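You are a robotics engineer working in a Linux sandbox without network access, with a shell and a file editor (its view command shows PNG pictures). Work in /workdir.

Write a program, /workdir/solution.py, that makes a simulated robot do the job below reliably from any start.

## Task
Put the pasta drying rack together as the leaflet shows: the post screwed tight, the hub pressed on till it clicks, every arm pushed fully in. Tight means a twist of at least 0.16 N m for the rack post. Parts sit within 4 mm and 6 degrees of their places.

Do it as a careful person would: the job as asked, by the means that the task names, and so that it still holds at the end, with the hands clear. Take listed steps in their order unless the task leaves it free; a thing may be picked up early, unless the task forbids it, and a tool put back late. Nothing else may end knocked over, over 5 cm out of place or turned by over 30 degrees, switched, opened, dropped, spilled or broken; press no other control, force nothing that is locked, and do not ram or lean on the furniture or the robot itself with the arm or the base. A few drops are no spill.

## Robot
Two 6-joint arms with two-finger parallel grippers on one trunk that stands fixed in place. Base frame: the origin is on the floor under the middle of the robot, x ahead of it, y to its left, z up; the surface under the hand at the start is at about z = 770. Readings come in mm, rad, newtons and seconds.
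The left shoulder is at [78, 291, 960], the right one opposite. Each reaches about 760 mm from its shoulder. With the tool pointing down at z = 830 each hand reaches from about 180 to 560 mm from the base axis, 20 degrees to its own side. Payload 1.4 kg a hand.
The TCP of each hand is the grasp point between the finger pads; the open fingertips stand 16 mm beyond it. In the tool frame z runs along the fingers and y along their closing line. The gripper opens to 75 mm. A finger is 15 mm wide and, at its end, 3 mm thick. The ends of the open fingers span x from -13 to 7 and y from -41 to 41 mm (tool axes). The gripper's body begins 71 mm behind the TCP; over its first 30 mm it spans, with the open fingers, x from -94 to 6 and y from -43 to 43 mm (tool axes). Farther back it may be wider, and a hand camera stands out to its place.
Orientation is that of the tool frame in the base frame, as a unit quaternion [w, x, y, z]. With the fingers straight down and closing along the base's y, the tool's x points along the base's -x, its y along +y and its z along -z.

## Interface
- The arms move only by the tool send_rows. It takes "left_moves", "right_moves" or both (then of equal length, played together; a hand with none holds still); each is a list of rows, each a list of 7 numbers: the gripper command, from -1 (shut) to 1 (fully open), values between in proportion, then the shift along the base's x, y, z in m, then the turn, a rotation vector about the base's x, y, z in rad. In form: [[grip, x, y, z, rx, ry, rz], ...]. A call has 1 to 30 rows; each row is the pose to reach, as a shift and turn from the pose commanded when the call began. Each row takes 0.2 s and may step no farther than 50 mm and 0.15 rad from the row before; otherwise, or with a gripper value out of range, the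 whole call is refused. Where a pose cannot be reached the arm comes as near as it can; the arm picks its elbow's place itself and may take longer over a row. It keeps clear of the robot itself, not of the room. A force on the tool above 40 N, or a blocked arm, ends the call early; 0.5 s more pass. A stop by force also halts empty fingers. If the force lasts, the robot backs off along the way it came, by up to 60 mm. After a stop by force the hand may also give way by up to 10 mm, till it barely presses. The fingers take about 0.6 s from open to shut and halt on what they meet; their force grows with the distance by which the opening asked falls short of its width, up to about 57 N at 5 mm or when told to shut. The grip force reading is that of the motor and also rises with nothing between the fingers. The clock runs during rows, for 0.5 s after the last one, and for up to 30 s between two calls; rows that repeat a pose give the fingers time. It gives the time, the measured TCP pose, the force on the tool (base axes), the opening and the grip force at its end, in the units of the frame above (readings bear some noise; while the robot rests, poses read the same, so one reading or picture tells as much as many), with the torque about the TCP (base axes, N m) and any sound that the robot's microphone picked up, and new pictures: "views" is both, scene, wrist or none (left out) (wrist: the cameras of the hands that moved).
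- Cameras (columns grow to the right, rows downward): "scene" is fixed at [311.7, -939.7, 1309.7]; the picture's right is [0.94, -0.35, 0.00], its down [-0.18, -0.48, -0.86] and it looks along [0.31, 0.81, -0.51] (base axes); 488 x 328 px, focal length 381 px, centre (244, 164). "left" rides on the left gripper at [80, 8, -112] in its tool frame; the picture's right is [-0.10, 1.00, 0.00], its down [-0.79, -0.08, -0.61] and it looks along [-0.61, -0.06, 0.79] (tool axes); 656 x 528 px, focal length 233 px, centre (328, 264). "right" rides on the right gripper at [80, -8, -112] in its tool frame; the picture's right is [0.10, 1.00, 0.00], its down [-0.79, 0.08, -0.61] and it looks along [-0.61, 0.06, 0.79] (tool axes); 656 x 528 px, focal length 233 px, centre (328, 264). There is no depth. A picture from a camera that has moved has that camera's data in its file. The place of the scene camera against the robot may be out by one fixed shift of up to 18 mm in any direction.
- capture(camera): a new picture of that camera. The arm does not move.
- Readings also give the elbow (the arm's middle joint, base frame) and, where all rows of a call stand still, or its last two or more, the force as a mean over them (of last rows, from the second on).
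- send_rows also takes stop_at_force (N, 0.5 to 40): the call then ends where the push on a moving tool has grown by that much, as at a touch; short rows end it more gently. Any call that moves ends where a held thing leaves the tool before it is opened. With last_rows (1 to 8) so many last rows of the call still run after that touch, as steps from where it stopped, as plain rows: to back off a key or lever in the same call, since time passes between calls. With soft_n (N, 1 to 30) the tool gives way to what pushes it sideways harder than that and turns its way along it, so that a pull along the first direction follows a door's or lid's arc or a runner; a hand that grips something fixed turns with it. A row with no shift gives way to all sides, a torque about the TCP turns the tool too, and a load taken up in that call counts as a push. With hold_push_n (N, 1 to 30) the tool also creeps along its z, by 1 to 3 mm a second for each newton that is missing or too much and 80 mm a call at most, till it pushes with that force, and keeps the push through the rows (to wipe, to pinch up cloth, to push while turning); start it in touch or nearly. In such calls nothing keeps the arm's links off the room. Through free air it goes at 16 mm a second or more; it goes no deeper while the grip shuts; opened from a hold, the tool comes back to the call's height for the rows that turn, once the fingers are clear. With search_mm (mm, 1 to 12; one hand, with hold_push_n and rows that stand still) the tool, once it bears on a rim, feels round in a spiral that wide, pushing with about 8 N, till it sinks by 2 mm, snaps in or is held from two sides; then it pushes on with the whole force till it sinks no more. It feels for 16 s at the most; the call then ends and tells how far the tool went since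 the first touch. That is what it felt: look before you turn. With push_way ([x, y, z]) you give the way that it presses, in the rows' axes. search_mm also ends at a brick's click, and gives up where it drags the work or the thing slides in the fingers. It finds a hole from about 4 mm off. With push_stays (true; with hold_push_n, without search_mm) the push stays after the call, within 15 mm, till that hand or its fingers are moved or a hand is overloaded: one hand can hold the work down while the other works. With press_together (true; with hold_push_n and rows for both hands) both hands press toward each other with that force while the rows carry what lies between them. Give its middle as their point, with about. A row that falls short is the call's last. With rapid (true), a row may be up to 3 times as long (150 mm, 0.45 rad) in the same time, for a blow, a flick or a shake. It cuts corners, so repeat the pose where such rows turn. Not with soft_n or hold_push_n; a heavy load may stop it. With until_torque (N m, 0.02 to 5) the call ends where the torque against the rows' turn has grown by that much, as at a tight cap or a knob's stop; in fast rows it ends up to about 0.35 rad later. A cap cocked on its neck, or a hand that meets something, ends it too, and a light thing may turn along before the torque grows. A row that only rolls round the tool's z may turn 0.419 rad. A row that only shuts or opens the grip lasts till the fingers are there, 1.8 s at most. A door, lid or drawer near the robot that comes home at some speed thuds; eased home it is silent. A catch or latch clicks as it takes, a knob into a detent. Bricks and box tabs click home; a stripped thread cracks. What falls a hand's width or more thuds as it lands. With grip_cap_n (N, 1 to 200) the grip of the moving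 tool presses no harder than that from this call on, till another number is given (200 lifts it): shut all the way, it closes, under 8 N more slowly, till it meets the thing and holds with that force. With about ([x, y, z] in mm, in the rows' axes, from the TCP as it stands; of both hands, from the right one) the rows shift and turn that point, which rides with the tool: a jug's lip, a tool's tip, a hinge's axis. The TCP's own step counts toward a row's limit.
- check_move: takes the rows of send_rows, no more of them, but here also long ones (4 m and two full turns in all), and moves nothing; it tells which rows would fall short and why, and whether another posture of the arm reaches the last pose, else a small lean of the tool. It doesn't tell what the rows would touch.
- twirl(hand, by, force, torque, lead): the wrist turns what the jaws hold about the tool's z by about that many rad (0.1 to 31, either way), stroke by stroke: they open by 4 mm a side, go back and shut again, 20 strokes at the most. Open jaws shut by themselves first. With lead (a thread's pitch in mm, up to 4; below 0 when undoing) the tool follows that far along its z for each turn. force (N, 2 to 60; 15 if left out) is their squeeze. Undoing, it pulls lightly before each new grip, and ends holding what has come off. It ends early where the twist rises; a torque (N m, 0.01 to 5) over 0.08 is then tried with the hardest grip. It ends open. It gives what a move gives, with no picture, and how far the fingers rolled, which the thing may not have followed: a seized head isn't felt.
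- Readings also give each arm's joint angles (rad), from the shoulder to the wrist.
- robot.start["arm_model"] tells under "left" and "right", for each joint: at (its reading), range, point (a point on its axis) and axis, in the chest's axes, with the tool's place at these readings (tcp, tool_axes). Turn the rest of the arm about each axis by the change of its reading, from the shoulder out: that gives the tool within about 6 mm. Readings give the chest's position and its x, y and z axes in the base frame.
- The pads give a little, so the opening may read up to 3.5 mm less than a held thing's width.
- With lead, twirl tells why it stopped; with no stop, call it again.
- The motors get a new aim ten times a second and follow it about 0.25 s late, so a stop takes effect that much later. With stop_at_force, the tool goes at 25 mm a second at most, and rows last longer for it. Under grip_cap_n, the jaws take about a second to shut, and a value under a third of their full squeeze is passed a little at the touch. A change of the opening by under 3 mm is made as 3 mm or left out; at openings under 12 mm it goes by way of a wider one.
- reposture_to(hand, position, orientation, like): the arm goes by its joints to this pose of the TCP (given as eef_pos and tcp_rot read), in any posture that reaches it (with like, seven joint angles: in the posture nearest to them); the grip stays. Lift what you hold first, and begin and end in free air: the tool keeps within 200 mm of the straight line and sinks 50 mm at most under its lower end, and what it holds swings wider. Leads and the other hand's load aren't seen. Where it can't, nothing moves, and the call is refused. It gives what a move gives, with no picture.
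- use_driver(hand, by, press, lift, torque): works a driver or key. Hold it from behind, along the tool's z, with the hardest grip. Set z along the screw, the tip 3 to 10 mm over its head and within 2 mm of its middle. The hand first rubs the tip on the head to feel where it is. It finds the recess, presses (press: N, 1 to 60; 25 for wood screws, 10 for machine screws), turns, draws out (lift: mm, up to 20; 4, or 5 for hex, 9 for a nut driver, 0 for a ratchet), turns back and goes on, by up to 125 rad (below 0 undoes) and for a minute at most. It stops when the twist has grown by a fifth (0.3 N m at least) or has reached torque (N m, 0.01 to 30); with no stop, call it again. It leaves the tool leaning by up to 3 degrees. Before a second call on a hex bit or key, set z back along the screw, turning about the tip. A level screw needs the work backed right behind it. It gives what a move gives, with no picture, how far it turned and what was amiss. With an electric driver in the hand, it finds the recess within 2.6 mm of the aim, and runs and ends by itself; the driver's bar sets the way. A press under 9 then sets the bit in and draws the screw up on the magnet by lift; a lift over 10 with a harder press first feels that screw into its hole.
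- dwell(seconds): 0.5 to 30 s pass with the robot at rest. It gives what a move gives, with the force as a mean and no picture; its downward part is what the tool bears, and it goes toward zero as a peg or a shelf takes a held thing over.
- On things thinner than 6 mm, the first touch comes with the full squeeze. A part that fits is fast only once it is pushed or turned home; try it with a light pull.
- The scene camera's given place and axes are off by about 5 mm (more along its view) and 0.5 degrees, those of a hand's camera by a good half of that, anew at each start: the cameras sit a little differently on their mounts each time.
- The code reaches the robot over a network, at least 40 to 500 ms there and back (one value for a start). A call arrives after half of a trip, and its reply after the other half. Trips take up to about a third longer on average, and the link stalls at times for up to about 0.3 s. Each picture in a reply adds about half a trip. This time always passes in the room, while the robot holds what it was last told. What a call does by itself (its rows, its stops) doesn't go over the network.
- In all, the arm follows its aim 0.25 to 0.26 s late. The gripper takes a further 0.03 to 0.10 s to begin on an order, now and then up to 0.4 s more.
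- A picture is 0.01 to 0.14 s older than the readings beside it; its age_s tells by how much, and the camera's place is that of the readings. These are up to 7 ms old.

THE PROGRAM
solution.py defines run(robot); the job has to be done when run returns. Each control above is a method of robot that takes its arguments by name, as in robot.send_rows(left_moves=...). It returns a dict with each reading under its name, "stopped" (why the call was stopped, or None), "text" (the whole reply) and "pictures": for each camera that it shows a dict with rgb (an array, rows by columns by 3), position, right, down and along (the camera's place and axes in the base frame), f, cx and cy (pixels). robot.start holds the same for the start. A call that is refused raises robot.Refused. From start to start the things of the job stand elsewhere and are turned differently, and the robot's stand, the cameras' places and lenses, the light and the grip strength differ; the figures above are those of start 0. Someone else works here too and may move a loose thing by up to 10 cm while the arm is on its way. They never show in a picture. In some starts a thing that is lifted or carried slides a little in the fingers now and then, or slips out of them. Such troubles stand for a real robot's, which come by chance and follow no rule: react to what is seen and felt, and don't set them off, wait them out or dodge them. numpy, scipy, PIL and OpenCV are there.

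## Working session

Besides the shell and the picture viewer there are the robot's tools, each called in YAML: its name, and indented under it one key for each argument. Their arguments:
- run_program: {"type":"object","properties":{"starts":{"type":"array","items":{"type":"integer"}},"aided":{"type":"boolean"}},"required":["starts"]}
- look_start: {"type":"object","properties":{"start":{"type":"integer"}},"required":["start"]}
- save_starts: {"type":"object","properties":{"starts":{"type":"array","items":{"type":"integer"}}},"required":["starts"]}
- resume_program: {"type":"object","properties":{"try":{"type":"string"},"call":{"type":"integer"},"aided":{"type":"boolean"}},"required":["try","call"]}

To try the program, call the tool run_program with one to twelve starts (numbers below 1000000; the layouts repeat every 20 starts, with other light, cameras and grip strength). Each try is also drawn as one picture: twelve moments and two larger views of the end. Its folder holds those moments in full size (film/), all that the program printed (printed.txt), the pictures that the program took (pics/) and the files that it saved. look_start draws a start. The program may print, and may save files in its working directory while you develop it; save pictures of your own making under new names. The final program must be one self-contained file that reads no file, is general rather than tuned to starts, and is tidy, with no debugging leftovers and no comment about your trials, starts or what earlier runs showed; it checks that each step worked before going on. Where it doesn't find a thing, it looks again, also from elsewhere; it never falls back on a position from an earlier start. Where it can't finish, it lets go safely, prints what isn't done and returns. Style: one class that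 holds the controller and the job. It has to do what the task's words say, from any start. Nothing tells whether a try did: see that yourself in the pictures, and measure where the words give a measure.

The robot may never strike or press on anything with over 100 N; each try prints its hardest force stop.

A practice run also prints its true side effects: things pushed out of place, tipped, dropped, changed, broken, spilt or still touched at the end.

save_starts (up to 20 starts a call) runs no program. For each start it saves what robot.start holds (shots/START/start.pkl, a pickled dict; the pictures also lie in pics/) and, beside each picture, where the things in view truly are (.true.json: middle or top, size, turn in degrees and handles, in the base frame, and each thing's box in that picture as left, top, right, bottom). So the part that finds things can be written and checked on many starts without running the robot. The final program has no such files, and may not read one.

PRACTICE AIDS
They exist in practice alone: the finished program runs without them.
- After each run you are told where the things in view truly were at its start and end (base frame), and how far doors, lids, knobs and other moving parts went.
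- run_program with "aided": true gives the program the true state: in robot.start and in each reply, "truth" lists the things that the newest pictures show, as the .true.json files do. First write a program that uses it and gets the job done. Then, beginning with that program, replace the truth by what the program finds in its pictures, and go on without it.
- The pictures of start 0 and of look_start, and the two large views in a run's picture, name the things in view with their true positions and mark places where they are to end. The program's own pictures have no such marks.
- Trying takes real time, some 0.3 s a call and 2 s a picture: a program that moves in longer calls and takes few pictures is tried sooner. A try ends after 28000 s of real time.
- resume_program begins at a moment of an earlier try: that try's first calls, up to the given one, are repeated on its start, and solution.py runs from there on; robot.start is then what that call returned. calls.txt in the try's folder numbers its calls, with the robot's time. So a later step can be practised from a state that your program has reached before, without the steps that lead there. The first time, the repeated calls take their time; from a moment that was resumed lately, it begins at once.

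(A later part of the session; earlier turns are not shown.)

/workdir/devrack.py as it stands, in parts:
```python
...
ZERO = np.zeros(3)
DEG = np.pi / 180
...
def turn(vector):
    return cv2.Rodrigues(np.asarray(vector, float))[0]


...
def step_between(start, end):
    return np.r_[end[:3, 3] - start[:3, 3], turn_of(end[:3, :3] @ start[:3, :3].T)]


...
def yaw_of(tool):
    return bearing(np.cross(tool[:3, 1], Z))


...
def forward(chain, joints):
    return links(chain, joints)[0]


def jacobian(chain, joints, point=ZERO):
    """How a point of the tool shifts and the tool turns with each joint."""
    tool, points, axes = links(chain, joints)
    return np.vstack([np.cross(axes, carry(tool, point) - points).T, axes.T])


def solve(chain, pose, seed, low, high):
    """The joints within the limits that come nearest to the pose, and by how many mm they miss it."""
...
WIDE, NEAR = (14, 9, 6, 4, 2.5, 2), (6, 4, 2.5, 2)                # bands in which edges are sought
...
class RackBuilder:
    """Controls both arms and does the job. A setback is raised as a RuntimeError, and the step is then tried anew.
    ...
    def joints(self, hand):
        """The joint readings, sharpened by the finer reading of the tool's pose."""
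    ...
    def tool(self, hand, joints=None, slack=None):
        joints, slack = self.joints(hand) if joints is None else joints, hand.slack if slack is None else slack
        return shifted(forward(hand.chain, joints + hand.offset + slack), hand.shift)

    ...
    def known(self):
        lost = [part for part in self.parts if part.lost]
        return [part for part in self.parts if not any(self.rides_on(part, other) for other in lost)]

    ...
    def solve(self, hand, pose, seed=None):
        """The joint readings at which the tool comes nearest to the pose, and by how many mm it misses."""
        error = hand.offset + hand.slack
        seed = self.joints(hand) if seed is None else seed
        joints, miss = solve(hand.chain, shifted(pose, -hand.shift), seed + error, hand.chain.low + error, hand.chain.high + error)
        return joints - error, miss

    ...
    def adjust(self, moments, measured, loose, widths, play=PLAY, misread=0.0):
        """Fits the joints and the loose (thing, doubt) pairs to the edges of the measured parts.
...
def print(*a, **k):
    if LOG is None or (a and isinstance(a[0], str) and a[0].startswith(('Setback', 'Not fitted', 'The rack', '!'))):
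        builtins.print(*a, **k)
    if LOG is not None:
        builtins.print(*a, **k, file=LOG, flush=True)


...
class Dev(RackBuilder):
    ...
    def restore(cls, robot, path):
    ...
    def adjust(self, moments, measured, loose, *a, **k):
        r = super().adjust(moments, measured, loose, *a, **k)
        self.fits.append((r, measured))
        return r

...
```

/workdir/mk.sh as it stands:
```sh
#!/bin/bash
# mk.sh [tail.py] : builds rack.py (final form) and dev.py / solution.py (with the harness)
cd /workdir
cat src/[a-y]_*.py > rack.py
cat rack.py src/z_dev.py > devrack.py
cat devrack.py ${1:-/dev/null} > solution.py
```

```bash
cd /workdir && sed -n 300,600p src/g_job.py; cat src/h_run.py
```

```text
        """The cheapest place to which the foot can slide without leaving the board or meeting anything."""
        room = self.free_room(self.foot)
        least = np.min([sample(room, cells_of(self.centre() + share * (PLAN - self.centre()))) for share in np.linspace(0.2, 1, 6)], axis=0)
        reaches = [np.linalg.norm(PLAN[..., :2] - hand.base[:2], axis=2) for hand in self.hands]
        total = cost(*reaches) + 5 * np.maximum(FOOT_RADIUS + 8 - least, 0)
        return PLAN[np.unravel_index(total.argmin(), total.shape)] + Z * self.level()

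    def walk(self, goal):
        """Moves the rack by turning it with the hand's middle led toward the goal, stroke by stroke."""
        hand = self.by_distance((self.centre() + goal) / 2)[0]
        for _ in range(8):
            way = goal - self.centre()
            if length(way) < 16:
                break
            self.retire(self.other(hand))
            shift = way / np.ceil(length(way) / 65)
            self.take_hold(hand, POST_HOLD, self.span(hand, POST_HOLD)[-1])
            self.stroke(hand, self.span(hand, POST_HOLD, shift)[2], shift)
        self.let_go(hand)

    # ------------------------------------------------------------ the steps of the leaflet

    def need(self, *parts):
        if any(part.lost for part in parts):
            raise RuntimeError(f"the {next(part for part in parts if part.lost).name} has not been found")

    def carrier(self, part):
        """The hand that holds the part; if none does yet, one fetches it."""
        if part.parent is self.board:
            hand, _, grip = self.choose([part])
            self.retire(self.other(hand))
            self.fetch(hand, part, grip)
        return part.parent

    def stand_post(self):
        self.need(self.foot, self.post)
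        hand = self.carrier(self.post)
        self.enter(hand, STUD, STUD_STANCES)
        self.ease(hand)
        self.confirm(*self.look_at_joint(self.post, 0.4))
        if not self.is_in_seat(self.post):
            raise RuntimeError("the post has not gone onto the stud")
        self.post.parent, self.post.local = self.foot, STUD.mouth @ frame(-Z * THREAD_START)
        self.set_opening(hand, 34.0)
        hand.hold = POST_HOLD

    def screw_post(self):
        """The strokes lead the foot back from where it creeps. That feigns a twist, so the last ones go without."""
        self.need(self.foot)
        hand = self.by_distance(self.centre())[0]
        place = self.centre() + 10 * heading(bearing(hand.base - self.centre()))
        self.retire(self.other(hand))
        for _ in range(24):
            yaws = self.span(hand, POST_HOLD)
            self.take_hold(hand, POST_HOLD, yaws[-1])
            nearly_down = self.depth(self.post) > STUD.depth - 1
            twist = self.stroke(hand, yaws[1], ZERO if nearly_down else np.clip(place - self.centre(), -10, 10))
            self.post.local = frame(Z * max(POST_SEAT, self.post.local[2, 3] - 0.4))
            if nearly_down and twist > TIGHT:
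                break
        else:
            raise RuntimeError("the post does not tighten")
        self.set_opening(hand, 62.0)
        self.swing(hand, self.tool(hand), yaws[-1])
        self.observe(self.other(hand), self.mouth(STUD)[:3, 3], STUD_STANCES)
        self.confirm([self.other(hand)], [(self.foot, doubt(5, 5)), (self.post, doubt(z=2))], WIDE)
        if self.depth(self.post) < STUD.depth - 1.5:
            raise RuntimeError("the post is not yet down on the foot")
        self.post.local, self.post.fast = frame(Z * POST_SEAT), True

    def bring_rack_near(self):
        """The hub takes a firm push, which an arm can give only near its shoulder."""
        self.need(self.foot)
        goal = self.place_for_rack(lambda *reaches: np.abs(np.minimum(*reaches) - PRESS_REACH) + 0.3 * np.maximum(*reaches))
        self.walk(goal)
        self.press_place = goal

    def seat_hub(self):
        self.need(self.foot, self.hub)
        hand = self.carrier(self.hub)
        self.enter(hand, TENON, TENON_STANCES)
        self.press_hub(hand)

    def press_hub(self, hand):
        self.heard = ""
        for _ in self.push(hand, np.arange(6, 33, 2)):
            if self.heard:
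                break
        self.release(hand)
        self.hub.local = frame(Z * self.hub.local[2, 3], turn(Z * bearing(self.hub.local[:3, 0])))
        self.confirm(self.hands, [(self.hub, doubt(0, 0, 2, 0, 0, 3)), (self.foot, doubt(3, 3))], WIDE, self.rack())
        if not self.heard or self.depth(self.hub) < TENON.depth - 1.5:
            raise RuntimeError("the hub has not clicked home")
        self.hub.local[2, 3], self.hub.fast = POST_SHOULDER, True

    def press_hub_again(self):
        """Presses a hub that is on the tenon but not home, with the steepest grip that the hand has there."""
        self.need(self.foot)
        hand = self.by_distance(self.centre())[0]
        yaw = bearing(self.centre() - hand.base)
        holds = [Record(**{**vars(KNOB_HOLD), "pitch": pitch * DEG}) for pitch in range(66, 30, -3)]
        self.observe(self.other(hand), self.mouth(TENON)[:3, 3], TENON_STANCES)
        self.take_hold(hand, KNOB_HOLD, yaw)
        self.take_hold(hand, next((hold for hold in holds if self.can_reach(hand, self.around(hold, yaw))), KNOB_HOLD), yaw)
        hand.hold, hand.landing = None, Record(fix=np.zeros(6))
        self.attach(self.hub, hand)
        self.press_hub(hand)

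    def place_rack(self):
        """Brings the rack to where both hands reach it well, and where its arms won't hang over the loose ones."""
        self.need(self.foot)
        lying = [self.middle(arm) for arm in self.arms if not arm.lost]
        nearest = np.min([np.linalg.norm(PLAN[..., :2] - place[:2], axis=2) for place in lying], axis=0, initial=1000)
        goal = self.place_for_rack(lambda *reaches: np.maximum(*reaches) + 2 * np.maximum(WORK_REACH - np.minimum(*reaches), 0)
                                   + np.maximum(HUB_FLAT + ARM_LENGTH - ARM_DEPTH - nearest, 0))
        self.walk(goal)
        self.work_place = goal

    def toward(self, hand):
        """The direction from the rack in which the hand works at the hub."""
        return bearing(hand.base - self.centre()) - hand.side * OUTWARD

    def open_holes(self):
        """The holes that may be filled next: one cross is finished before the other is begun."""
        filled = [arm.seat for arm in self.arms if arm.parent is self.hub]
        free = [hole for hole in HOLES if hole not in filled]
        return [hole for hole in free if filled and hole.cross == filled[0].cross] or free

    def bring_hole(self, hand, holes):
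        """Has the other hand turn the rack till one of the holes faces this hand, and keep hold of it."""
        def ahead(hole):
            return (bearing(self.mouth(hole)[:3, 2]) - self.toward(hand) + 15 * DEG) % (2 * np.pi) - 15 * DEG

        holder = self.other(hand)
        self.retire(hand)
        for _ in range(8):
            hole, yaws = min(holes, key=ahead), self.span(holder, KNOB_HOLD)
            steady = np.clip(wrap(self.toward(holder) + np.pi), yaws[0], yaws[-1])
            if ahead(hole) > 9 * DEG:
                self.take_hold(holder, KNOB_HOLD, min(steady + ahead(hole), yaws[-1]))
                shift = np.clip(self.work_place - self.centre(), -12, 12)
                self.stroke(holder, max(yaw_of(self.tool(holder)) - ahead(hole), yaws[0]), shift)
                self.see_rack([holder])
            elif holder.hold and holder.opening == 0 and abs(yaw_of(self.tool(holder)) - steady) < 12 * DEG:
                return hole
            else:
                self.take_hold(holder, KNOB_HOLD, steady)
                self.relax(holder)
        raise RuntimeError("the rack does not turn as it should")

    def choose_arm(self):
        """The nearer to the rack an arm lies, the sooner it is taken, before fitted arms hang over it."""
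        arms = [arm for arm in self.arms if arm.parent is self.board and not arm.lost]
        if not arms:
            raise RuntimeError("an arm has not been found")
        return self.choose(sorted(arms, key=lambda arm: level_distance(self.middle(arm), self.centre())
                                  + 200 * bool(self.by_distance(self.middle(arm))[0].hold)))

    def fit_arm(self):
        self.need(self.foot)
        arm = next((arm for arm in self.arms if arm.parent in self.hands), None)
        hand, arm, grip = (arm.parent, arm, None) if arm else self.choose_arm()
        hole = self.bring_hole(hand, self.open_holes())
        if arm.parent is self.board:
            self.fetch(hand, arm, grip)
        self.enter(hand, hole)
        self.push_arm(hand)

    def push_arm(self, hand):
        arm, last = self.held(hand), 0.0
        for force, depth in zip(ARM_FORCES, self.push(hand, ARM_FORCES)):
            if force >= 11 and ARM_DEPTH - 3.3 < depth < last + 0.3:
                arm.pushes += 1
                break
            last = depth
        self.release(hand)
        self.confirm(self.hands, [(arm, doubt(2, 1, 2, 1, 1.5)), (self.foot, doubt(3, 3, 0, 0, 0, 2))], WIDE, self.rack())
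        arm.fast = self.looks_home(arm)
        if not arm.fast:
            raise RuntimeError(f"the {arm.name} is not fully in")

    def looks_home(self, arm):
        """A picture may be a few mm out, so it is given more leeway for each push that has met the end of the hole."""
        return self.depth(arm) > ARM_DEPTH - 1 - 1.5 * arm.pushes

    def push_arm_again(self):
        self.need(self.foot)
        arm = next(arm for arm in self.arms if arm.parent is self.hub and not arm.fast)
        hand = min(self.hands, key=lambda hand: (bearing(self.mouth(arm.seat)[:3, 2]) - self.toward(hand) + 15 * DEG) % (2 * np.pi))
        self.bring_hole(hand, [arm.seat])
        self.grasp(hand, arm, self.rod_grip(arm, ARM_GRIP, 45, -1))
        self.push_arm(hand)

    def inspect(self):
        """Lets go of the finished rack and checks every arm once more with both cameras."""
        for hand in self.hands:
            self.let_go(hand)
        for hand in self.hands:
            self.observe(hand, self.mouth(TENON)[:3, 3], RACK_STANCES)
        self.see_rack(self.hands)
        unseen = self.look(self.hands, [(self.foot, doubt(1, 1, 0, 0, 0, 1))] + [(arm, doubt(1, 1, 2, 1, 1)) for arm in self.arms])
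        for arm in self.arms:
            arm.fast = arm in unseen or self.looks_home(arm)
        self.inspected = all(arm.fast for arm in self.arms)

    # ------------------------------------------------------------ the whole job

    def next_step(self):
        if self.board.area is None:
            return self.survey
        if not self.post.fast:
            return self.screw_post if self.post.parent is self.foot else self.stand_post
        if self.press_place is None:
            return self.bring_rack_near
        if not self.hub.fast:
            return self.press_hub_again if self.hub.parent is self.post else self.seat_hub
        if self.work_place is None:
            return self.place_rack
        if any(arm.parent is self.hub and not arm.fast for arm in self.arms):
            return self.push_arm_again
        if not all(arm.fast for arm in self.arms):
            return self.fit_arm
        return None if self.inspected else self.inspect

    def recover(self, keep=True):
        """After a setback: takes both hands off the work, and looks for what has been lost."""
        for hand in self.hands:
            part = self.held(hand)
            if part and self.is_empty(hand):
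                self.attach(part, self.board)
                part.lost = True
                self.set_opening(hand, part.kind.opening)
                self.withdraw(hand, 55)
            elif part and part.seat and self.is_in_seat(part):
                self.release(hand)
        for hand in sorted(self.hands, key=lambda hand: bool(hand.hold)):
            part = self.held(hand)
            if part:
                part.troubles += 1
                if part.troubles > 2 or not keep:
                    self.put_down(hand)
            elif not hand.hold:
                self.set_opening(hand, max(hand.opening, self.gap(hand) + 20 * (hand.opening == 0), 38.0))
            self.retire(hand)
        if keep:
            for part in self.parts:
                if part.lost and part.seat:
                    self.look_in_seat(part)
            self.search(fallen=True)

    def look_in_seat(self, part):
        """A part that was lost on the way to its seat may have fallen into it."""
        seat, last = part.seat, part.local
        hand = self.by_distance(self.centre())[0]
        self.observe(hand, self.mouth(seat)[:3, 3], RACK_STANCES)
        self.see_rack([hand])
        self.attach(part, self.owner(seat))
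        part.local = seat.mouth @ frame(-Z * 0.7 * seat.depth, turn(Z * bearing(seat.mouth[:3, :3].T @ part.local[:3, 0])))
        part.lost = False
        if self.look([hand], [(part, part.kind.slip)], WIDE, self.rack(), LIKELY) or not self.is_in_seat(part):
            part.parent, part.local, part.lost, part.seat = self.board, last, True, None
        self.park(hand)

    def is_in_seat(self, part):
        x, y, z = carry(inverse(self.mouth(part.seat)), self.pose(part)[:3, 3])
        return np.hypot(x, y) < 6 and -30 < z < -3.5

    def run(self):
        setbacks, shaken = 0, False
        while self.next_step() and setbacks < MOST_SETBACKS:
            try:
                if shaken:
                    shaken = False
                    self.recover()
                self.next_step()()
            except (RuntimeError, self.robot.Refused) as trouble:
                print(f"Setback: {trouble}.")
                setbacks, shaken = setbacks + 1, True
        self.finish()

    def finish(self):
        """Leaves both hands empty and clear, and tells how far the job has come."""
        for _ in range(3):
            try:
                self.recover(keep=False)
                break
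            except (RuntimeError, self.robot.Refused) as trouble:
                print(f"Setback while letting go: {trouble}.")
        undone = [part.name for part in self.parts[1:] if not part.fast]
        print("Not fitted: " + ", ".join(undone) + "." if undone else "The rack is put together.")




def run(robot):
    RackBuilder(robot).run()
```

```bash
cd /workdir && cat src/b_shapes.py src/z_dev.py; cat tmp/t_full.py; cat tmp/t_e1.py; cat tmp/mo.py
```

```text
# ---------------------------------------------------------------- shapes

def ring(radius, height, count=16, phase=0.0):
    angle = phase + 2 * np.pi * np.arange(count) / count
    return np.column_stack([radius * np.cos(angle), radius * np.sin(angle), np.full(count, float(height))])


def box(x, y, z):
    return np.array([[a, b, c] for a in x for b in y for c in z], float)


def solid(points):
    """The points' convex hull: its faces as rows (normal, offset), and a ball around it."""
    middle = points.mean(axis=0)
    return Record(faces=np.unique(ConvexHull(points).equations.round(6), axis=0), middle=middle,
                  radius=np.linalg.norm(points - middle, axis=1).max() + 2)


def line_edge(start, end, spacing=3.0):
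    """Rows (point, step to the next point) along a straight edge."""
    count = max(2, int(length(end - start) / spacing))
    share = (np.arange(count)[:, None] + 0.5) / count
    return np.hstack([start + share * (end - start), np.tile((end - start) / count, (count, 1))])


def round_edge(radius, height, pose=np.eye(4), spacing=3.0):
    count = max(16, int(2 * np.pi * radius / spacing))
    points = ring(radius, height, count)
    return np.hstack([carry(pose, points), np.cross(Z * 2 * np.pi / count, points) @ pose[:3, :3].T])


def turned_shape(*pieces):
    """A shape turned about its z axis. Each convex piece is a list of (radius, z) from its bottom up."""
    rims = []
    for piece in pieces:
        slopes = np.vstack([[1, 0], np.diff(piece, axis=0), [-1, 0]])
        rims += [Record(radius=radius, z=z, slopes=slopes[k:k + 2], edge=round_edge(radius, z, spacing=min(3.0, radius / 3)))
                 for k, (radius, z) in enumerate(piece)]
    return Record(rims=rims, edges=[], solids=[solid(np.vstack([ring(r, z, 32) for r, z in piece])) for piece in pieces])


def hub_shape(knob, flat, bottom, top, hole):
    shape = turned_shape(knob)
    low, high = (ring(flat / np.cos(np.pi / 8), z, 8, np.pi / 8) for z in (bottom, top))
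    shape.solids.append(solid(np.vstack([low, high])))
    for k in range(8):
        shape.edges += [line_edge(low[k - 1], low[k]), line_edge(high[k - 1], high[k]), line_edge(low[k], high[k]),
                        round_edge(hole, flat, rod_frame(Z * (bottom + top) / 2, k * np.pi / 4), 2.0)]
    return shape


def finger_outline(*lines):
    return Record(rims=[], solids=[], edges=[line_edge(np.multiply(a, [1, side, 1]), np.multiply(b, [1, side, 1]), 1.5)
                                             for line in lines for a, b in zip(line, line[1:]) for side in (-1, 1)])


def gripper_shape(gap):
    """The fingers and the body of a gripper, in the tool frame."""
    tip = [[7, 0, 16], [-9, 0, 14], [7, 2, 16], [-9, 2, 14]]
    knee = [[8, 0, -16], [-28, 0, -16], [8, 6, -16], [-28, 4, -16]]
    root = [[10, 0, -55], [-56, 0, -55], [10, 20, -55], [-56, 10, -55], [8, 0, -72], [8, 23, -72], [-94, 0, -72], [-94, 23, -72]]
    fingers = [(np.array(points, float) + Y * gap / 2) * [1, side, 1] for points in (tip + knee, knee + root) for side in (-1, 1)]
    barrel = np.vstack([ring(33, z, 12) for z in (-90, -200)]) - X * 44
    return Record(solids=[solid(points) for points in fingers + [box((-94, 8), (-45, 45), (-60, -100)), barrel]])


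def fingertips(gap):
    return box((-9, 7), (-gap / 2 - 2, gap / 2 + 2), [16])


def edges_seen_from(shape, eye):
    """The shape's fixed edges, and its outline as seen from the eye."""
    edges = list(shape.edges)
    away = np.hypot(eye[0], eye[1])
    for rim in shape.rims:
        outward = rim.edge[:, :2] @ eye[:2] / rim.radius - rim.radius
        below, above = (outward * dz - (eye[2] - rim.z) * dr > 0 for dr, dz in rim.slopes)
        edges.append(rim.edge[below != above])
        widening, rise = rim.slopes[1]
        if widening == 0 and away > rim.radius * 1.05:
            for side in (-1, 1):
                start = rim.radius * heading(bearing(eye) + side * np.arccos(rim.radius / away)) + Z * rim.z
                edges.append(line_edge(start, start + Z * rise, min(3.0, rise / 12)))
    return np.vstack(edges)


def beads(radius, points):
    """Balls as rows (x, y, z, radius). They stand in for a body where only its clearance matters."""
    return np.column_stack([points, np.full(len(points), float(radius))])


def rod_beads(radius, top):
    return beads(radius, np.linspace(radius, top - radius, 15)[:, None] * Z)


def hand_beads(gap):
    """The fingers, the gripper's body, the wrist and the camera on its strut."""
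    finger = np.array([[-1, 1, 9, 7], [-3, 2, -5, 9], [-18, 2, -15, 9], [-2, 4, -22, 9], [-10, 8, -42, 17], [-38, 5, -45, 15]])
    return np.vstack([(finger + [0, gap / 2, 0, 0]) * [1, side, 1, 1] for side in (-1, 1)]
                     + [beads(24, box((-72, -43, -14), (-24, 0, 24), [-80])), beads(36, box([-44], [0], (-120, -160, -200))),
                        beads(50, [[-35, 0, -240]]), beads(22, box([80], (-8, 8), [-120])), beads(12, box((20, 48), [0], [-124]))])


def carry_beads(pose, balls):
    return np.column_stack([carry(pose, balls[:, :3]), balls[:, 3]])


def gaps_between(balls, others):
    return cdist(balls[:, :3], others[:, :3]) - balls[:, 3:] - others[:, 3]


OPEN_FINGERS = finger_outline([[6.8, 38.9, 14.5], [8.1, 43.5, -16.0], [9.9, 57.6, -54.4]],
                              [[5.0, 37.5, 14.4], [-7.9, 37.4, 13.0], [-40.0, 37.7, -33.8]])

# The parts. Each has its z along its axis and its origin at the end that goes onto or into another part.
ARM_LENGTH, ARM_RADIUS, ARM_DEPTH = 155.0, 6.0, 20.7
POST_RADIUS, POST_SHOULDER, POST_TOP = 14.0, 199.8, 214.0
FOOT_RADIUS, FOOT_HEIGHT, POST_SEAT, STUD_TOP, THREAD_START = 85.0, 19.0, 19.5, 34.0, 10.0
HUB_FLAT, HOLE_HEIGHT, KNOB_RADIUS, KNOB_GRIP = 40.0, 13.65, 13.2, 47.0

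# A seat is the mouth of a joint, in the part that offers it, with its z outward and the depth of the finished joint.
STUD = Record(name="stud", mouth=frame(Z * STUD_TOP), depth=STUD_TOP - POST_SEAT)
TENON = Record(name="tenon", mouth=frame(Z * POST_TOP), depth=POST_TOP - POST_SHOULDER)
HOLES = [Record(name=f"hole {k + 1}", cross=k % 2, depth=ARM_DEPTH,
                mouth=rod_frame(HUB_FLAT * heading(k * np.pi / 4) + Z * HOLE_HEIGHT, k * np.pi / 4)) for k in range(8)]

# From above, a part shows at about its height over the board as a patch of its stuff, with half sizes between inner
# and outer. It is tried there at each of its yaws, and is sure when so great a share of its outline fits.
# Loose, fallen and slip tell how it may shift on the board, in a fall and in the fingers; slide how far along its axis.
# It is started into its seat with the entry forces, and the fingers seem to go deeper by its spring, in mm per N.
KINDS = {
    "foot": Record(shape=turned_shape([(84, 1), (FOOT_RADIUS, 2.2), (FOOT_RADIUS, 15.4), (81.7, FOOT_HEIGHT)],
                                      [(3.3, 17), (3.3, 33), (2.3, STUD_TOP)]),
                   beads=beads(10, np.vstack([ring(75, 9, 32), ring(40, 9), Z * 24])), middle=Z * 10, lies=False,
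                   stuff="marble", height=12.0, inner=(54, 54), outer=(102, 102), yaws=[0], sure=0.62,
                   loose=doubt(6, 6), fallen=doubt()),
    "post": Record(shape=turned_shape([(13, 0), (POST_RADIUS, 1), (POST_RADIUS, 198.5), (12.8, POST_SHOULDER)],
                                      [(8, 198), (8, 213), (7, POST_TOP)]),
                   beads=rod_beads(POST_RADIUS, POST_TOP), middle=Z * 104, lies=True, period=2 * np.pi,
                   stuff="wood", height=19.0, inner=(90, 9), outer=(126, 30), yaws=[0, 180], sure=0.78,
                   loose=doubt(2, 6, 6, 3, 1), fallen=doubt(6, 0, 0, 0, 3), slip=doubt(2, 1, 4, 1.5, 4), slide=120,
                   width=27.0, opening=60.0, weight=0.9, entry=(3, 5, 7, 9, 11, 13), spring=0.7),
    "hub": Record(shape=hub_shape([(KNOB_RADIUS, 24), (KNOB_RADIUS, 50), (11, 53.7)], 40.1, 0.6, 26.7, 6.6),
                  beads=beads(14, np.vstack([ring(29, 13.5, 8), Z * 40])), middle=Z * 20, lies=False, period=np.pi / 4,
                  stuff="wood", height=16.0, inner=(27, 27), outer=(60, 60), yaws=[0, 15, 30], sure=0.78,
                  loose=doubt(6, 6, 0.5, 0, 0, 6), fallen=doubt(0, 0, 6, 6, 6), slip=doubt(2, 2, 2, 4, 4, 4), slide=16,
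                  width=26.4, opening=60.0, weight=1.1, entry=(1.5, 3, 5, 8, 10), spring=0.3),
    "arm": Record(shape=turned_shape([(4.3, 0), (ARM_RADIUS, 1.8), (ARM_RADIUS, 153.2), (4.3, ARM_LENGTH)]),
                  beads=rod_beads(ARM_RADIUS, ARM_LENGTH), middle=Z * ARM_LENGTH / 2, lies=True, period=np.pi,
                  stuff="wood", height=11.0, inner=(69, 3), outer=(90, 15), yaws=[0], sure=0.78,
                  loose=doubt(2, 4, 6, 3, 1), fallen=doubt(6, 0, 0, 0, 3), slip=doubt(2, 1, 4, 1.5, 4), slide=88,
                  width=11.0, opening=38.0, weight=0.1, entry=(3, 6, 8.5, 10, 12), spring=0.22),
}


def lying(kind, place, yaw, height):
    """The pose of a part that lies over the place; a rod's axis is so high above it."""
    return rod_frame(place + Z * height, yaw) @ frame(-kind.middle) if kind.lies else frame(place, turn(Z * yaw))



# ---------------------------------------------------------------- development harness
import pickle, time, traceback
np.set_printoptions(precision=2, suppress=True, linewidth=220, formatter={'float': lambda v: f'{round(v, 2) + 0:g}'})
STD = ('stops so far', 't:', 'left_', 'right_', 'chest', 'left joints', 'right joints')


import builtins
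LOG = None


def print(*a, **k):
    if LOG is None or (a and isinstance(a[0], str) and a[0].startswith(('Setback', 'Not fitted', 'The rack', '!'))):
        builtins.print(*a, **k)
    if LOG is not None:
        builtins.print(*a, **k, file=LOG, flush=True)


def to_file():
    global LOG
    LOG = open('log.txt', 'w')


class Dev(RackBuilder):
    n = 0

    def call(self, control, **a):
        super().call(control, **a)
        self.n += 1
        o = self.now
        extra = [l for l in o['text'].split('\n') if not l.startswith(STD)]
        if control != 'capture' and (extra or o['stopped']):
            print(('!' if 'thud' in str(extra) or o['stopped'] else '') + f'  [{self.n}] t={o["t"]}', control, str(o['stopped'])[:50], str(extra)[:90])

    def save(self, name):
        pickle.dump({k: v for k, v in self.__dict__.items() if k not in ('robot', 'seen')}, open(name + '.snap', 'wb'))

    @classmethod
    def restore(cls, robot, path):
        s = cls.__new__(cls)
        s.__dict__.update(pickle.load(open(path, 'rb')))
        s.robot = robot
        if robot is not None:
            s.now = robot.start
        for part in s.parts:
            part.kind = KINDS[part.name.split()[0]]
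            part.__dict__.setdefault('misses', 0), part.__dict__.setdefault('pushes', 0)
            part.seat = part.seat and next(x for x in [STUD, TENON] + HOLES if x.name == part.seat.name)
        s.__dict__.setdefault('press_place', None)
        for hand in s.hands:
            if not hasattr(hand, 'landing'):
                hand.landing = None
            if not hasattr(hand, 'plumb'):
                hand.shift, c = ZERO, hand.chain
                hand.plumb = solve(c, tool_frame(c.points[0] + [300, 0, 100], 0.0, np.pi / 2), c.at, c.low, c.high)[0]
            hand.hold = hand.hold and (POST_HOLD if hand.hold.height < 200 else KNOB_HOLD)
        return s

    def calibrate_roughly(self, moments):
        self.moments = moments
        self.save('survey')
        del self.moments
        super().calibrate_roughly(moments)

    def take_stock(self, moment, fallen):
        self.moment = moment
        self.save(f's{self.n:04d}')
        del self.moment
        super().take_stock(moment, fallen)
        print(f'  [{self.n}] stock', ' '.join(f'{p.name[0]}:' + ('lost' if p.lost else ','.join(f'{v:.0f}' for v in self.middle(p))) for p in self.parts))

    def report(self):
        print('level', round(self.level(), 1), 'offsets', [h.offset / DEG for h in self.hands])
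        print(' '.join(f'{p.name[0]}:' + ('lost' if p.lost else ','.join(f'{v:.0f}' for v in self.middle(p))) for p in self.parts))

    def next_step(self):
        step = super().next_step()
        if step is None:
            return None

        def logged():
            print(f'== {step.__name__} call {self.n} t {self.now["t"]}', 'rack', None if self.foot.local is None else self.centre())
            self.save(f'c{self.n:04d}_{step.__name__}')
            try:
                step()
            except RuntimeError:
                print('   ', [f'{f.name}:{f.lineno}' for f in traceback.extract_tb(__import__('sys').exc_info()[2])][1:], 'call', self.n)
                raise
            if step.__name__ == 'survey':
                self.report()
        return logged

    def adjust(self, moments, measured, loose, *a, **k):
        r = super().adjust(moments, measured, loose, *a, **k)
        self.fits.append((r, measured))
        return r

    fits = []

    def shoot(self, *hands):
        m = self.seen = super().shoot(*hands)
        if self.pending:
            self.spec = self.pending
            self.pending = None
            self.save(f'l{self.n:04d}')
        return m

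    pending = None

    def look(self, hands, loose, widths=NEAR, measured=None, least=FAINT):
        self.pending = (hands, loose, widths, measured)
        before = [self.pose(p) for p, _ in loose]
        locs = [p.local for p, _ in loose]
        del self.fits[:]
        out = super().look(hands, loose, widths, measured, least)
        txt = ''
        for (p, _), l0 in list(zip(loose, locs))[:3]:
            m = measured or self.known()
            r = RackBuilder.adjust(self, [self.seen], m, [], (2,), 1e-5) if not out else max([f[0] for f in self.fits if f[1] == m], key=lambda r: r.matched.sum())
            sh = share_found(r, np.array([self.rides_on(q, p) for q in m]))
            d = inverse(l0) @ p.local
            txt += f' {p.name}:{sh:.2f} e{r.ends_matched[m.index(p)]:.0f}/{r.ends_shown[m.index(p)]:.0f} {np.r_[carry(d, p.kind.middle) - p.kind.middle, turn_of(d[:3, :3]) / DEG].round(1)}'
            if p.seat is not None and p.parent is not self.board and self.owner(p.seat) in self.known():
                q = inverse(self.mouth(p.seat)) @ self.pose(p)
                txt += f' AT {q[:3, 3].round(1)} tilt {(q[:2, 2] / DEG).round(1)}'
        print(f'  [{self.n}] look', ''.join(h.name[0] for h in hands), f'x{len(self.fits)}', txt, 'slack', [round(float(np.abs(h.slack).max() / DEG), 1) for h in hands], 'LOST' if out else '')
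        return out

    def land(self, hand, goal, way, beyond=0.0):
        super().land(hand, goal, way, beyond)
        print(f'  [{self.n}] land', hand.name[0], (self.tool(hand)[:3, 3] - goal[:3, 3] - way * beyond).round(1))

    def push(self, hand, forces):
        out = []
        try:
            for f, d in zip(forces, super().push(hand, forces)):
                out.append(f'{f}:{d:.1f}')
                yield d
        finally:
            print(f'  [{self.n}] push', ' '.join(out))

    def stroke(self, hand, yaw, shift):
        y0, c0 = yaw_of(self.tool(hand)), self.centre()
        tw = super().stroke(hand, yaw, shift)
        print(f'  [{self.n}] stroke {hand.name[0]} {y0 / DEG:.0f}->{yaw / DEG:.0f} got {yaw_of(self.tool(hand)) / DEG:.0f} twist {tw:.2f} shift {shift[:2].round()} moved {(self.centre() - c0)[:2].round()} at {self.centre()[:2].round()}')
        return tw

    def twist(self, hand):
        self.strained = (hand.aim - self.joints(hand)) / DEG
        return super().twist(hand)

MOST_SETBACKS = 8

def run(robot):
    to_file()
    Dev(robot).run()
SNAP='/workdir/runs/037_start43/c0016_stand_post.snap'; HAND=0

def run(robot):
    s = Dev.restore(robot, SNAP)
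    h = s.hands[HAND]
    h.chain.low[2] = 0.44
    s.set_offset = lambda hand, o: (RackBuilder.set_offset(s, hand, o), hand.chain.low.__setitem__(2, 0.44))
    moments = []
    for pitch, z in ((80, 960), (55, 1000)):
        first = True
        for want in (1.7, 1.4, 1.2, 1.05, 0.92, 0.82, 0.74, 0.68):
            yaw = -h.side * 25 * DEG
            poses = [tool_frame(np.r_[h.base[:2] + r * heading(yaw)[:2], z], yaw, pitch * DEG) for r in range(250, 700, 3)]
            g = min(poses, key=lambda p: abs(s.solve(h, p)[0][2] - want))
            s.travel(h, g) if first else s.move(h, g)
            first = False
            moments.append(s.shoot(h))
            print(pitch, s.joints(h) / DEG, s.tool(h)[:3, 3])
    del s.set_offset
    s.moments = moments
    s.save('sweep')
import sys; sys.path.insert(0,'/workdir')
from mock import *
import devrack
DEAD_BAND[:]=0; devrack.MOST_SETBACKS=2
class D2(Dry):
    lo={}
    def survey(s):
        super().survey()
        for h,o in zip(s.hands,sys.argv[1:]): s.set_offset(h,np.array([0,0,0,float(o)*DEG,0,0]))
    def play(s,*tracks,**k):
        import traceback
        st=[f.name for f in traceback.extract_stack()]
        key=st[st.index('logged')+1]+'/'+st[st.index('logged')+2] if 'logged' in st else '-'
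        for h,a in tracks: s.lo[key+h.name[0]]=min(s.lo.get(key+h.name[0],9),np.min(np.array(a)[:,2]))
        return super().play(*tracks,**k)
    def span(s,h,hold,shift=ZERO):
        y=super().span(h,hold,shift); s.spans.add((h.name[0],int(hold.height),round((y[-1]-y[0])/DEG))); return y
    spans=set()
    def fetch(s,h,p,g):
        if p not in s.arms: print('fetch',h.name,p.name,s.middle(p).round(),g[:3,3].round(),round(np.arcsin(-(s.pose(p)@g)[2,2])/DEG))
        super().fetch(h,p,g)
r=Mock(); s=D2(r); s.run(); print('sim',r.t); print({k:round(float(v),2) for k,v in s.lo.items() if v<1.1}); print(sorted(s.spans))
```

```bash
cd /workdir && cat tmp/st.py; echo -----; cat tmp/st2.py; echo ----; cat runs/039_start43/printed.txt | head -30; cat src/a_geo.py | sed -n 1,125p
```

```text
import sys,glob
sys.path.insert(0,'/workdir')
from devrack import *
import __main__
class Dropper(Dev): pass
from lk import tile
ims=[]
for a in sys.argv[1:]:
    run,k=a.split(':'); f=sorted(glob.glob(f'runs/{run}/s0*.snap'))[int(k)]
    s=Dev.restore(None,f); m=s.moment; h,v=m.views[0]
    ims.append(np.clip(v.tones*128,0,255).astype(np.uint8)[:330])
tile(ims)
-----
import sys,glob
sys.path.insert(0,'/workdir')
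from devrack import *
class Dropper(Dev): pass
from lk import tile
ims=[]
for a in sys.argv[2:]:
    run,k=a.split(':'); f=sorted(glob.glob(f'runs/{run}/s0*.snap'))[int(k)]
    s=Dev.restore(None,f); m=s.moment; h,v=m.views[0]
    part=next(p for p in s.parts if p.name.startswith(sys.argv[1]) and p.lost); kind=part.kind
    plan=s.plan_at(m,kind.height,2.5)
    t=time.time()
    print(a,h.name,s.camera_at(m)[:3,3].round(),[(round(float(a),2),b[:2],round(c/DEG)) for a,b,c in find_patches(plan,kind)[:5]])
    print('   ',[(round(float(a),2),carry(s.board.local@b,kind.middle).round(),b[:3,2].round(2)) for a,b,_ in sorted(s.sight(m,part,True),key=lambda x:-x[0])[:3]],round(time.time()-t,1))
    ims.append((np.dstack([plan['wood'],plan['board'],plan['marble']])*plan['known'][...,None]*255).astype(np.uint8))
tile(ims)
----
80 [23.58 10.81 98.49 69.86 90.52 -5.5] [314.71 180.61 954.27]
80 [23.82 24 81.01 73.99 90.51 -4.91] [368.59 155.03 954.86]
80 [23.87 32.13 68.36 78.34 90.51 -5.21] [399.15 141.55 957.08]
80 [23.92 37.26 60.55 81.08 90.52 -5.2] [415.68 133.92 955.4]
80 [23.95 42.15 51.32 84.69 90.52 -4.99] [431.8 126.41 959.91]
80 [24.02 44.26 47.84 85.9 90.53 -4.97] [437.64 123.27 959.14]
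80 [24.02 47.51 42.4 86.9 90.5 -4.98] [449.83 117.77 957.8]
80 [24.01 49 39.2 85.6 90.43 -4.95] [463.92 111.38 960.45]
55 [23.32 6.8 98.95 48.5 89.47 -5.32] [393.3 145.14 992.86]
55 [23.53 20.92 80.93 52.04 89.77 -5.08] [452.11 118.87 995.05]
55 [23.62 28.79 69.62 55.01 89.78 -5.02] [482.72 104.75 995.64]
55 [23.83 34.53 60.51 58.69 90.09 -4.94] [500.18 96.07 995.93]
55 [23.87 39.04 52.51 61.63 90.02 -4.82] [514.56 88.98 999.61]
55 [23.92 42.39 46.72 63.86 90.11 -4.81] [523.66 84.81 1000.35]
55 [23.92 44.38 43.32 65.4 90.1 -4.81] [527.73 82.94 999.7]
55 [23.92 45.77 40.92 66.53 90.1 -4.81] [530.3 81.82 999.22]
"""Puts the pasta drying rack together: the post, the hub, then the arms as two crosses.

Lengths are in mm and angles in rad. A pose is a 4 x 4 matrix, a step is a shift followed by a rotation vector.
"""
from itertools import combinations, islice, product
from types import SimpleNamespace as Record

import cv2
import numpy as np
from scipy.optimize import lsq_linear
from scipy.sparse.csgraph import shortest_path
from scipy.spatial import ConvexHull
from scipy.spatial.distance import cdist
from scipy.spatial.transform import Rotation

X, Y, Z = np.eye(3)
ZERO = np.zeros(3)
DEG = np.pi / 180


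# ---------------------------------------------------------------- geometry

def length(vector):
    return float(np.linalg.norm(vector))


def unit(vectors):
    return vectors / np.linalg.norm(vectors, axis=-1, keepdims=True)


def turn(vector):
    return cv2.Rodrigues(np.asarray(vector, float))[0]


def turn_of(matrix):
    return Rotation.from_matrix(matrix).as_rotvec()


def frame(place=ZERO, axes=np.eye(3)):
    pose = np.eye(4)
    pose[:3, :3], pose[:3, 3] = axes, place
    return pose


def inverse(pose):
    return frame(-pose[:3, :3].T @ pose[:3, 3], pose[:3, :3].T)


def carry(pose, points):
    return np.asarray(points, float) @ pose[:3, :3].T + pose[:3, 3]


def shifted(pose, shift):
    return frame(pose[:3, 3] + shift, pose[:3, :3])


def nudged(pose, step):
    """The pose shifted by step[:3] and turned by step[3:] about its own origin, in the outer axes."""
    return frame(pose[:3, 3] + step[:3], turn(step[3:]) @ pose[:3, :3])


def varied(pose, step, pivot):
    """The pose shifted by step[:3] and turned by step[3:] about the pivot, in its own axes."""
    axes = turn(step[3:])
    return pose @ frame(pivot + step[:3] - axes @ pivot, axes)


def step_between(start, end):
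    return np.r_[end[:3, 3] - start[:3, 3], turn_of(end[:3, :3] @ start[:3, :3].T)]


def doubt(x=0.0, y=0.0, z=0.0, about_x=0.0, about_y=0.0, about_z=0.0):
    """How far a pose may be out along and about its own axes, given in mm and degrees."""
    return np.array([x, y, z, about_x * DEG, about_y * DEG, about_z * DEG])


def heading(angle):
    return np.array([np.cos(angle), np.sin(angle), 0.0])


def bearing(vector):
    return np.arctan2(vector[1], vector[0])


def level_distance(a, b):
    return length(a[:2] - b[:2])


def wrap(angle, period=2 * np.pi):
    return (angle + period / 2) % period - period / 2


def rod_frame(place, yaw):
    """A frame with its z level along the yaw and its x downward."""
    return frame(place, np.column_stack([-Z, np.cross(Z, heading(yaw)), heading(yaw)]))


def tool_frame(place, yaw, pitch):
    """The tool heading along the yaw and pitched below the level, with its camera underneath."""
    return frame(place, turn(Z * yaw) @ turn(Y * (pitch + np.pi / 2)))


def yaw_of(tool):
    return bearing(np.cross(tool[:3, 1], Z))


def pose_from(position, quaternion):
    return frame(position, Rotation.from_quat(np.roll(quaternion, -1)).as_matrix())


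def turn_onto(start, end):
    """The least turn that takes one direction to another."""
    axis = np.cross(start, end)
    return turn(axis * np.arctan2(length(axis), start @ end) / max(length(axis), 1e-9))


def axes_from(*axes):
    return Rotation.from_matrix(np.column_stack(axes)).as_matrix()
```

```bash
cd /workdir && ./mk.sh tmp/t_full.py && cat > tmp/sw.py <<'E'
import sys; sys.path.insert(0,'/workdir')
from devrack import *
s=Dev.restore(None,sys.argv[1]); hi=int(sys.argv[2]); h=s.hands[hi]
print('offset',h.offset/DEG,'shift',h.shift,'plumb',h.plumb/DEG)
last=np.zeros(6)
for k,m in enumerate(s.moments):
    q=m.joints[hi]
    if k%8==0: last=np.zeros(6)
    m.slack=[np.zeros(6),np.zeros(6)]; m.slack[hi]=last
    for w in (WIDE,WIDE,NEAR):
        r=RackBuilder.adjust(s,[m],s.known(),[],w,2*DEG); r.accept()
    last=m.slack[hi]
    t0=s.tool(h,q,np.zeros(6)); t1=s.tool(h,q,last)
    d=step_between(t0,t1); yaw=yaw_of(t0); R=turn(-Z*yaw)
    # second-order model
    J=jacobian(h.chain,q+h.offset*np.repeat([1,0],3)*0)
    dq=np.linalg.solve(J,np.r_[h.shift,ZERO])
    t2=forward(h.chain,q+h.offset+dq); d2=step_between(t0,t2)
    print(k,(q/DEG).round(0),'fit',round(r.matched.sum()/r.shown.sum(),2),int(r.shown.sum()),'err',(R@d[:3]).round(1),(R@d[3:]/DEG).round(1),'| model',(R@d2[:3]).round(1),(R@d2[3:]/DEG).round(1),'dq',(dq/DEG).round(1))
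E
python3 tmp/sw.py runs/039_start43/sweep.snap 0
```

```text
offset [-0.18 0.07 -0.03 -8.15 -0.71 3.78] shift [-34.64 4.97 3.55] plumb [0 16.33 77.06 86.28 90 0]
0 [24 11 98 70 91 -6] fit 0.85 389 err [1.6 -0.2 0.6] [0.6 -0.2 0.2] | model [-0.5 -0.1 -2.1] [-0.2 0 0] dq [1.7 -7.4 8 -0.6 0 1.7]
1 [24 24 81 74 91 -5] fit 0.91 540 err [0.4 1.1 0.4] [0.2 -0.1 0.2] | model [-1.3 -0.1 -2.3] [-0.2 0 0] dq [1.4 -7.9 10.5 -2.6 0 1.4]
2 [24 32 68 78 91 -5] fit 0.92 607 err [-0.4 0.6 -0.2] [0.2 -0.2 0.1] | model [-2.3 -0.1 -2.8] [-0.2 0 0] dq [1.3 -8.9 13 -4.1 0 1.3]
3 [24 37 61 81 91 -5] fit 0.91 643 err [-1.1 0.5 -0.4] [0.2 -0.1 0.1] | model [-3.4 -0.1 -3.3] [-0.2 0 0] dq [1.3 -9.9 15.3 -5.5 0 1.3]
4 [24 42 51 85 91 -5] fit 0.91 696 err [-1.9 0.6 -0.8] [0.1 -0.1 0] | model [-5.5 -0.1 -4.5] [-0.2 0 0] dq [1.2 -11.6 19 -7.4 0 1.2]
5 [24 44 48 86 91 -5] fit 0.92 710 err [-3.3 1 -1.7] [0.1 0.1 0.1] | model [-6.9 -0.1 -5.2] [-0.2 0 0] dq [1.2 -12.5 21 -8.5 0 1.2]
6 [24 48 42 87 90 -5] fit 0.91 761 err [-5.1 1.1 -2.8] [0 0.4 0.1] | model [-10 -0.1 -6.8] [-0.2 0 0] dq [1.2 -14.4 25 -10.6 0.1 1.2]
7 [24 49 39 86 90 -5] fit 0.92 826 err [-5.1 0.9 -2.9] [0 0.3 0.1] | model [-12.7 -0.1 -8.4] [-0.2 0 0] dq [1.2 -15.9 28.1 -12.2 0.1 1.2]
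8 [23 7 99 48 89 -5] fit 0.9 748 err [0.5 1.3 0.1] [0.2 -0.1 0.2] | model [-0.3 -0.1 -2.1] [-0.2 0 0] dq [1.6 -7.4 7.5 -0.1 0.7 1.4]
9 [24 21 81 52 90 -5] fit 0.91 851 err [0 0.8 0.1] [0.1 0 0.1] | model [-1.1 -0.1 -2.4] [-0.2 0 0] dq [1.3 -7.9 10.1 -2.2 0.6 1.2]
10 [24 29 70 55 90 -5] fit 0.91 851 err [-0.3 0.8 0.1] [0.2 0 0.2] | model [-1.9 -0.1 -2.7] [-0.2 0 0] dq [1.2 -8.7 12.3 -3.6 0.6 1.1]
11 [24 35 61 59 90 -5] fit 0.91 841 err [-1.3 1.1 -0.8] [0.1 0 0.2] | model [-3 -0.1 -3.4] [-0.2 0 0] dq [1.2 -9.8 14.8 -5 0.5 1.1]
12 [24 39 53 62 90 -5] fit 0.91 811 err [-2.2 1.4 -1.4] [0.2 0.1 0.3] | model [-4.7 -0.1 -4.3] [-0.2 0 0] dq [1.2 -11.2 17.9 -6.7 0.5 1]
13 [24 42 47 64 90 -5] fit 0.9 753 err [-3.5 1.3 -2.2] [0.1 0.1 0.2] | model [-6.7 -0.1 -5.6] [-0.2 0 0] dq [1.1 -12.6 21 -8.4 0.5 1]
14 [24 44 43 65 90 -5] fit 0.9 745 err [-5.1 1.3 -3.1] [0.1 0.2 0.2] | model [-8.5 -0.1 -6.6] [-0.2 0 0] dq [1.1 -13.8 23.5 -9.7 0.5 1]
15 [24 46 41 67 90 -5] fit 0.9 742 err [-6.1 1.3 -4.1] [0 0.3 0.2] | model [-10.2 -0.1 -7.6] [-0.2 0 0] dq [1.1 -14.8 25.6 -10.8 0.5 1]
```

```bash
cd /workdir && cat tmp/t_e2.py | head -3; sed -i 's/(1.7, 1.4, 1.2, 1.05, 0.92, 0.82, 0.74, 0.68)/(1.5, 1.1, 0.9, 0.78, 0.68, 0.6, 0.53, 0.46)/; s/((80, 960), (55, 1000))/((70, 980), (55, 1000))/' tmp/t_e2.py && cat tmp/t_e2.py && ./mk.sh tmp/t_e2.py; ls runs/037_start47/*.snap | head -3
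```

```text
SNAP='/workdir/runs/037_start47/c0016_stand_post.snap'; HAND=1

def run(robot):
SNAP='/workdir/runs/037_start47/c0016_stand_post.snap'; HAND=1

def run(robot):
    s = Dev.restore(robot, SNAP)
    h = s.hands[HAND]
    h.chain.low[2] = 0.44
    s.set_offset = lambda hand, o: (RackBuilder.set_offset(s, hand, o), hand.chain.low.__setitem__(2, 0.44))
    moments = []
    for pitch, z in ((70, 980), (55, 1000)):
        first = True
        for want in (1.5, 1.1, 0.9, 0.78, 0.68, 0.6, 0.53, 0.46):
            yaw = -h.side * 25 * DEG
            poses = [tool_frame(np.r_[h.base[:2] + r * heading(yaw)[:2], z], yaw, pitch * DEG) for r in range(250, 700, 3)]
            g = min(poses, key=lambda p: abs(s.solve(h, p)[0][2] - want))
            s.travel(h, g) if first else s.move(h, g)
            first = False
            moments.append(s.shoot(h))
            print(pitch, s.joints(h) / DEG, s.tool(h)[:3, 3])
    del s.set_offset
    s.moments = moments
    s.save('sweep')
runs/037_start47/c0000_survey.snap
runs/037_start47/c0016_stand_post.snap
runs/037_start47/c0039_screw_post.snap
```

resume_program:
  try: "037_start47"
  call: 16

```text
start 47: the program ran to its end; ended at 84 s after 32 calls; force stops 0; side effects: none; picture: runs/040_start47/film.png
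truly, at the start (base frame, mm): rack arm middle [520.0, 109.0, 793.0], turned -90.0 degrees; rack arm middle [520.0, -391.0, 793.0], turned -90.0 degrees; rack arm middle [520.0, 154.0, 793.0], turned -90.0 degrees; rack arm middle [520.0, -436.0, 793.0], turned -90.0 degrees; rack arm middle [520.0, 199.0, 793.0], turned -90.0 degrees; rack arm middle [520.0, -481.0, 793.0], turned -90.0 degrees; rack arm middle [520.0, 244.0, 793.0], turned -90.0 degrees; rack arm middle [520.0, -526.0, 793.0], turned -90.0 degrees; rack post middle [553.0, -327.0, 801.0], turned -90.0 degrees; rack hub middle [510.0, 32.0, 806.0], turned -90.0 degrees; tea towel middle [514.0, 450.0, 771.0], its own corners [[719.0, 292.0, 771.0], [721.0, 593.0, 771.0], [318.0, 602.0, 771.0], [316.0, 300.0, 771.0]], 100% lying open
truly, at the end (base frame, mm): rack arm middle [520.0, 109.0, 793.0], turned -90.0 degrees; rack arm middle [520.0, -391.0, 793.0], turned -90.0 degrees; rack arm middle [520.0, 154.0, 793.0], turned -90.0 degrees; rack arm middle [520.0, -436.0, 793.0], turned -90.0 degrees; rack arm middle [520.0, 199.0, 793.0], turned -90.0 degrees; rack arm middle [520.0, -481.0, 793.0], turned -90.0 degrees; rack arm middle [520.0, 244.0, 793.0], turned -90.0 degrees; rack arm middle [520.0, -526.0, 793.0], turned -90.0 degrees; rack post middle [553.0, -327.0, 801.0], turned -90.0 degrees; rack hub middle [510.0, 32.0, 806.0], turned -90.0 degrees; pasta rack foot middle [638.0, -140.0, 796.0], turned -90.0 degrees; green work board middle [570.0, -140.0, 783.0], turned -90.0 degrees; tea towel middle [514.0, 450.0, 771.0], its own corners [[719.0, 292.0, 771.0], [721.0, 593.0, 771.0], [318.0, 602.0, 771.0], [316.0, 300.0, 771.0]], 100% lying open; pasta rack leaflet middle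 [866.0, -121.0, 903.0], turned -85.0 degrees
70 [27.26 15.83 85.83 52.74 91.81 1.46] [426.78 -129.64 977.01]
70 [26.98 31.11 63.64 59.52 91.89 1.21] [483.1 -103.83 979.38]
70 [26.97 39.2 51.5 64.5 91.89 1.23] [503.77 -93.55 974.75]
70 [26.77 42.65 44.03 67.42 91.79 1.19] [515.13 -89.32 982.2]
70 [26.84 44.75 39.88 69.12 91.99 1.11] [520.19 -86.88 984.31]
70 [26.83 48.15 33.5 71.68 91.9 1.09] [527.22 -83.23 985.52]
70 [26.81 50.78 29.59 73.6 91.93 1.09] [530.02 -82.08 981.07]
70 [26.91 52.06 27.59 72.39 92.02 1.21] [539.03 -76.72 980.89]
55 [27.35 15.02 84.97 38.8 92.59 1.29] [480.4 -104.2 1005]
55 [26.98 29.89 65.4 43.76 92.48 1.07] [535.12 -79.72 998.98]
55 [26.94 38.1 51.92 49.41 92.45 1] [557.9 -68.61 999.91]
55 [26.88 41.88 45.15 51.74 92.44 0.95] [569.25 -63.47 1002.63]
55 [26.91 45 40.03 54.52 92.41 0.97] [573.32 -61.04 999.68]
55 [26.84 48 35.3 56.5 92.29 0.92] [578.82 -58.66 996.42]
55 [26.92 51.39 29.7 59.62 92.4 0.93] [581.27 -56.98 992]
55 [26.97 53.31 28.22 61.22 92.41 0.93] [579.32 -57.41 979.94]
```

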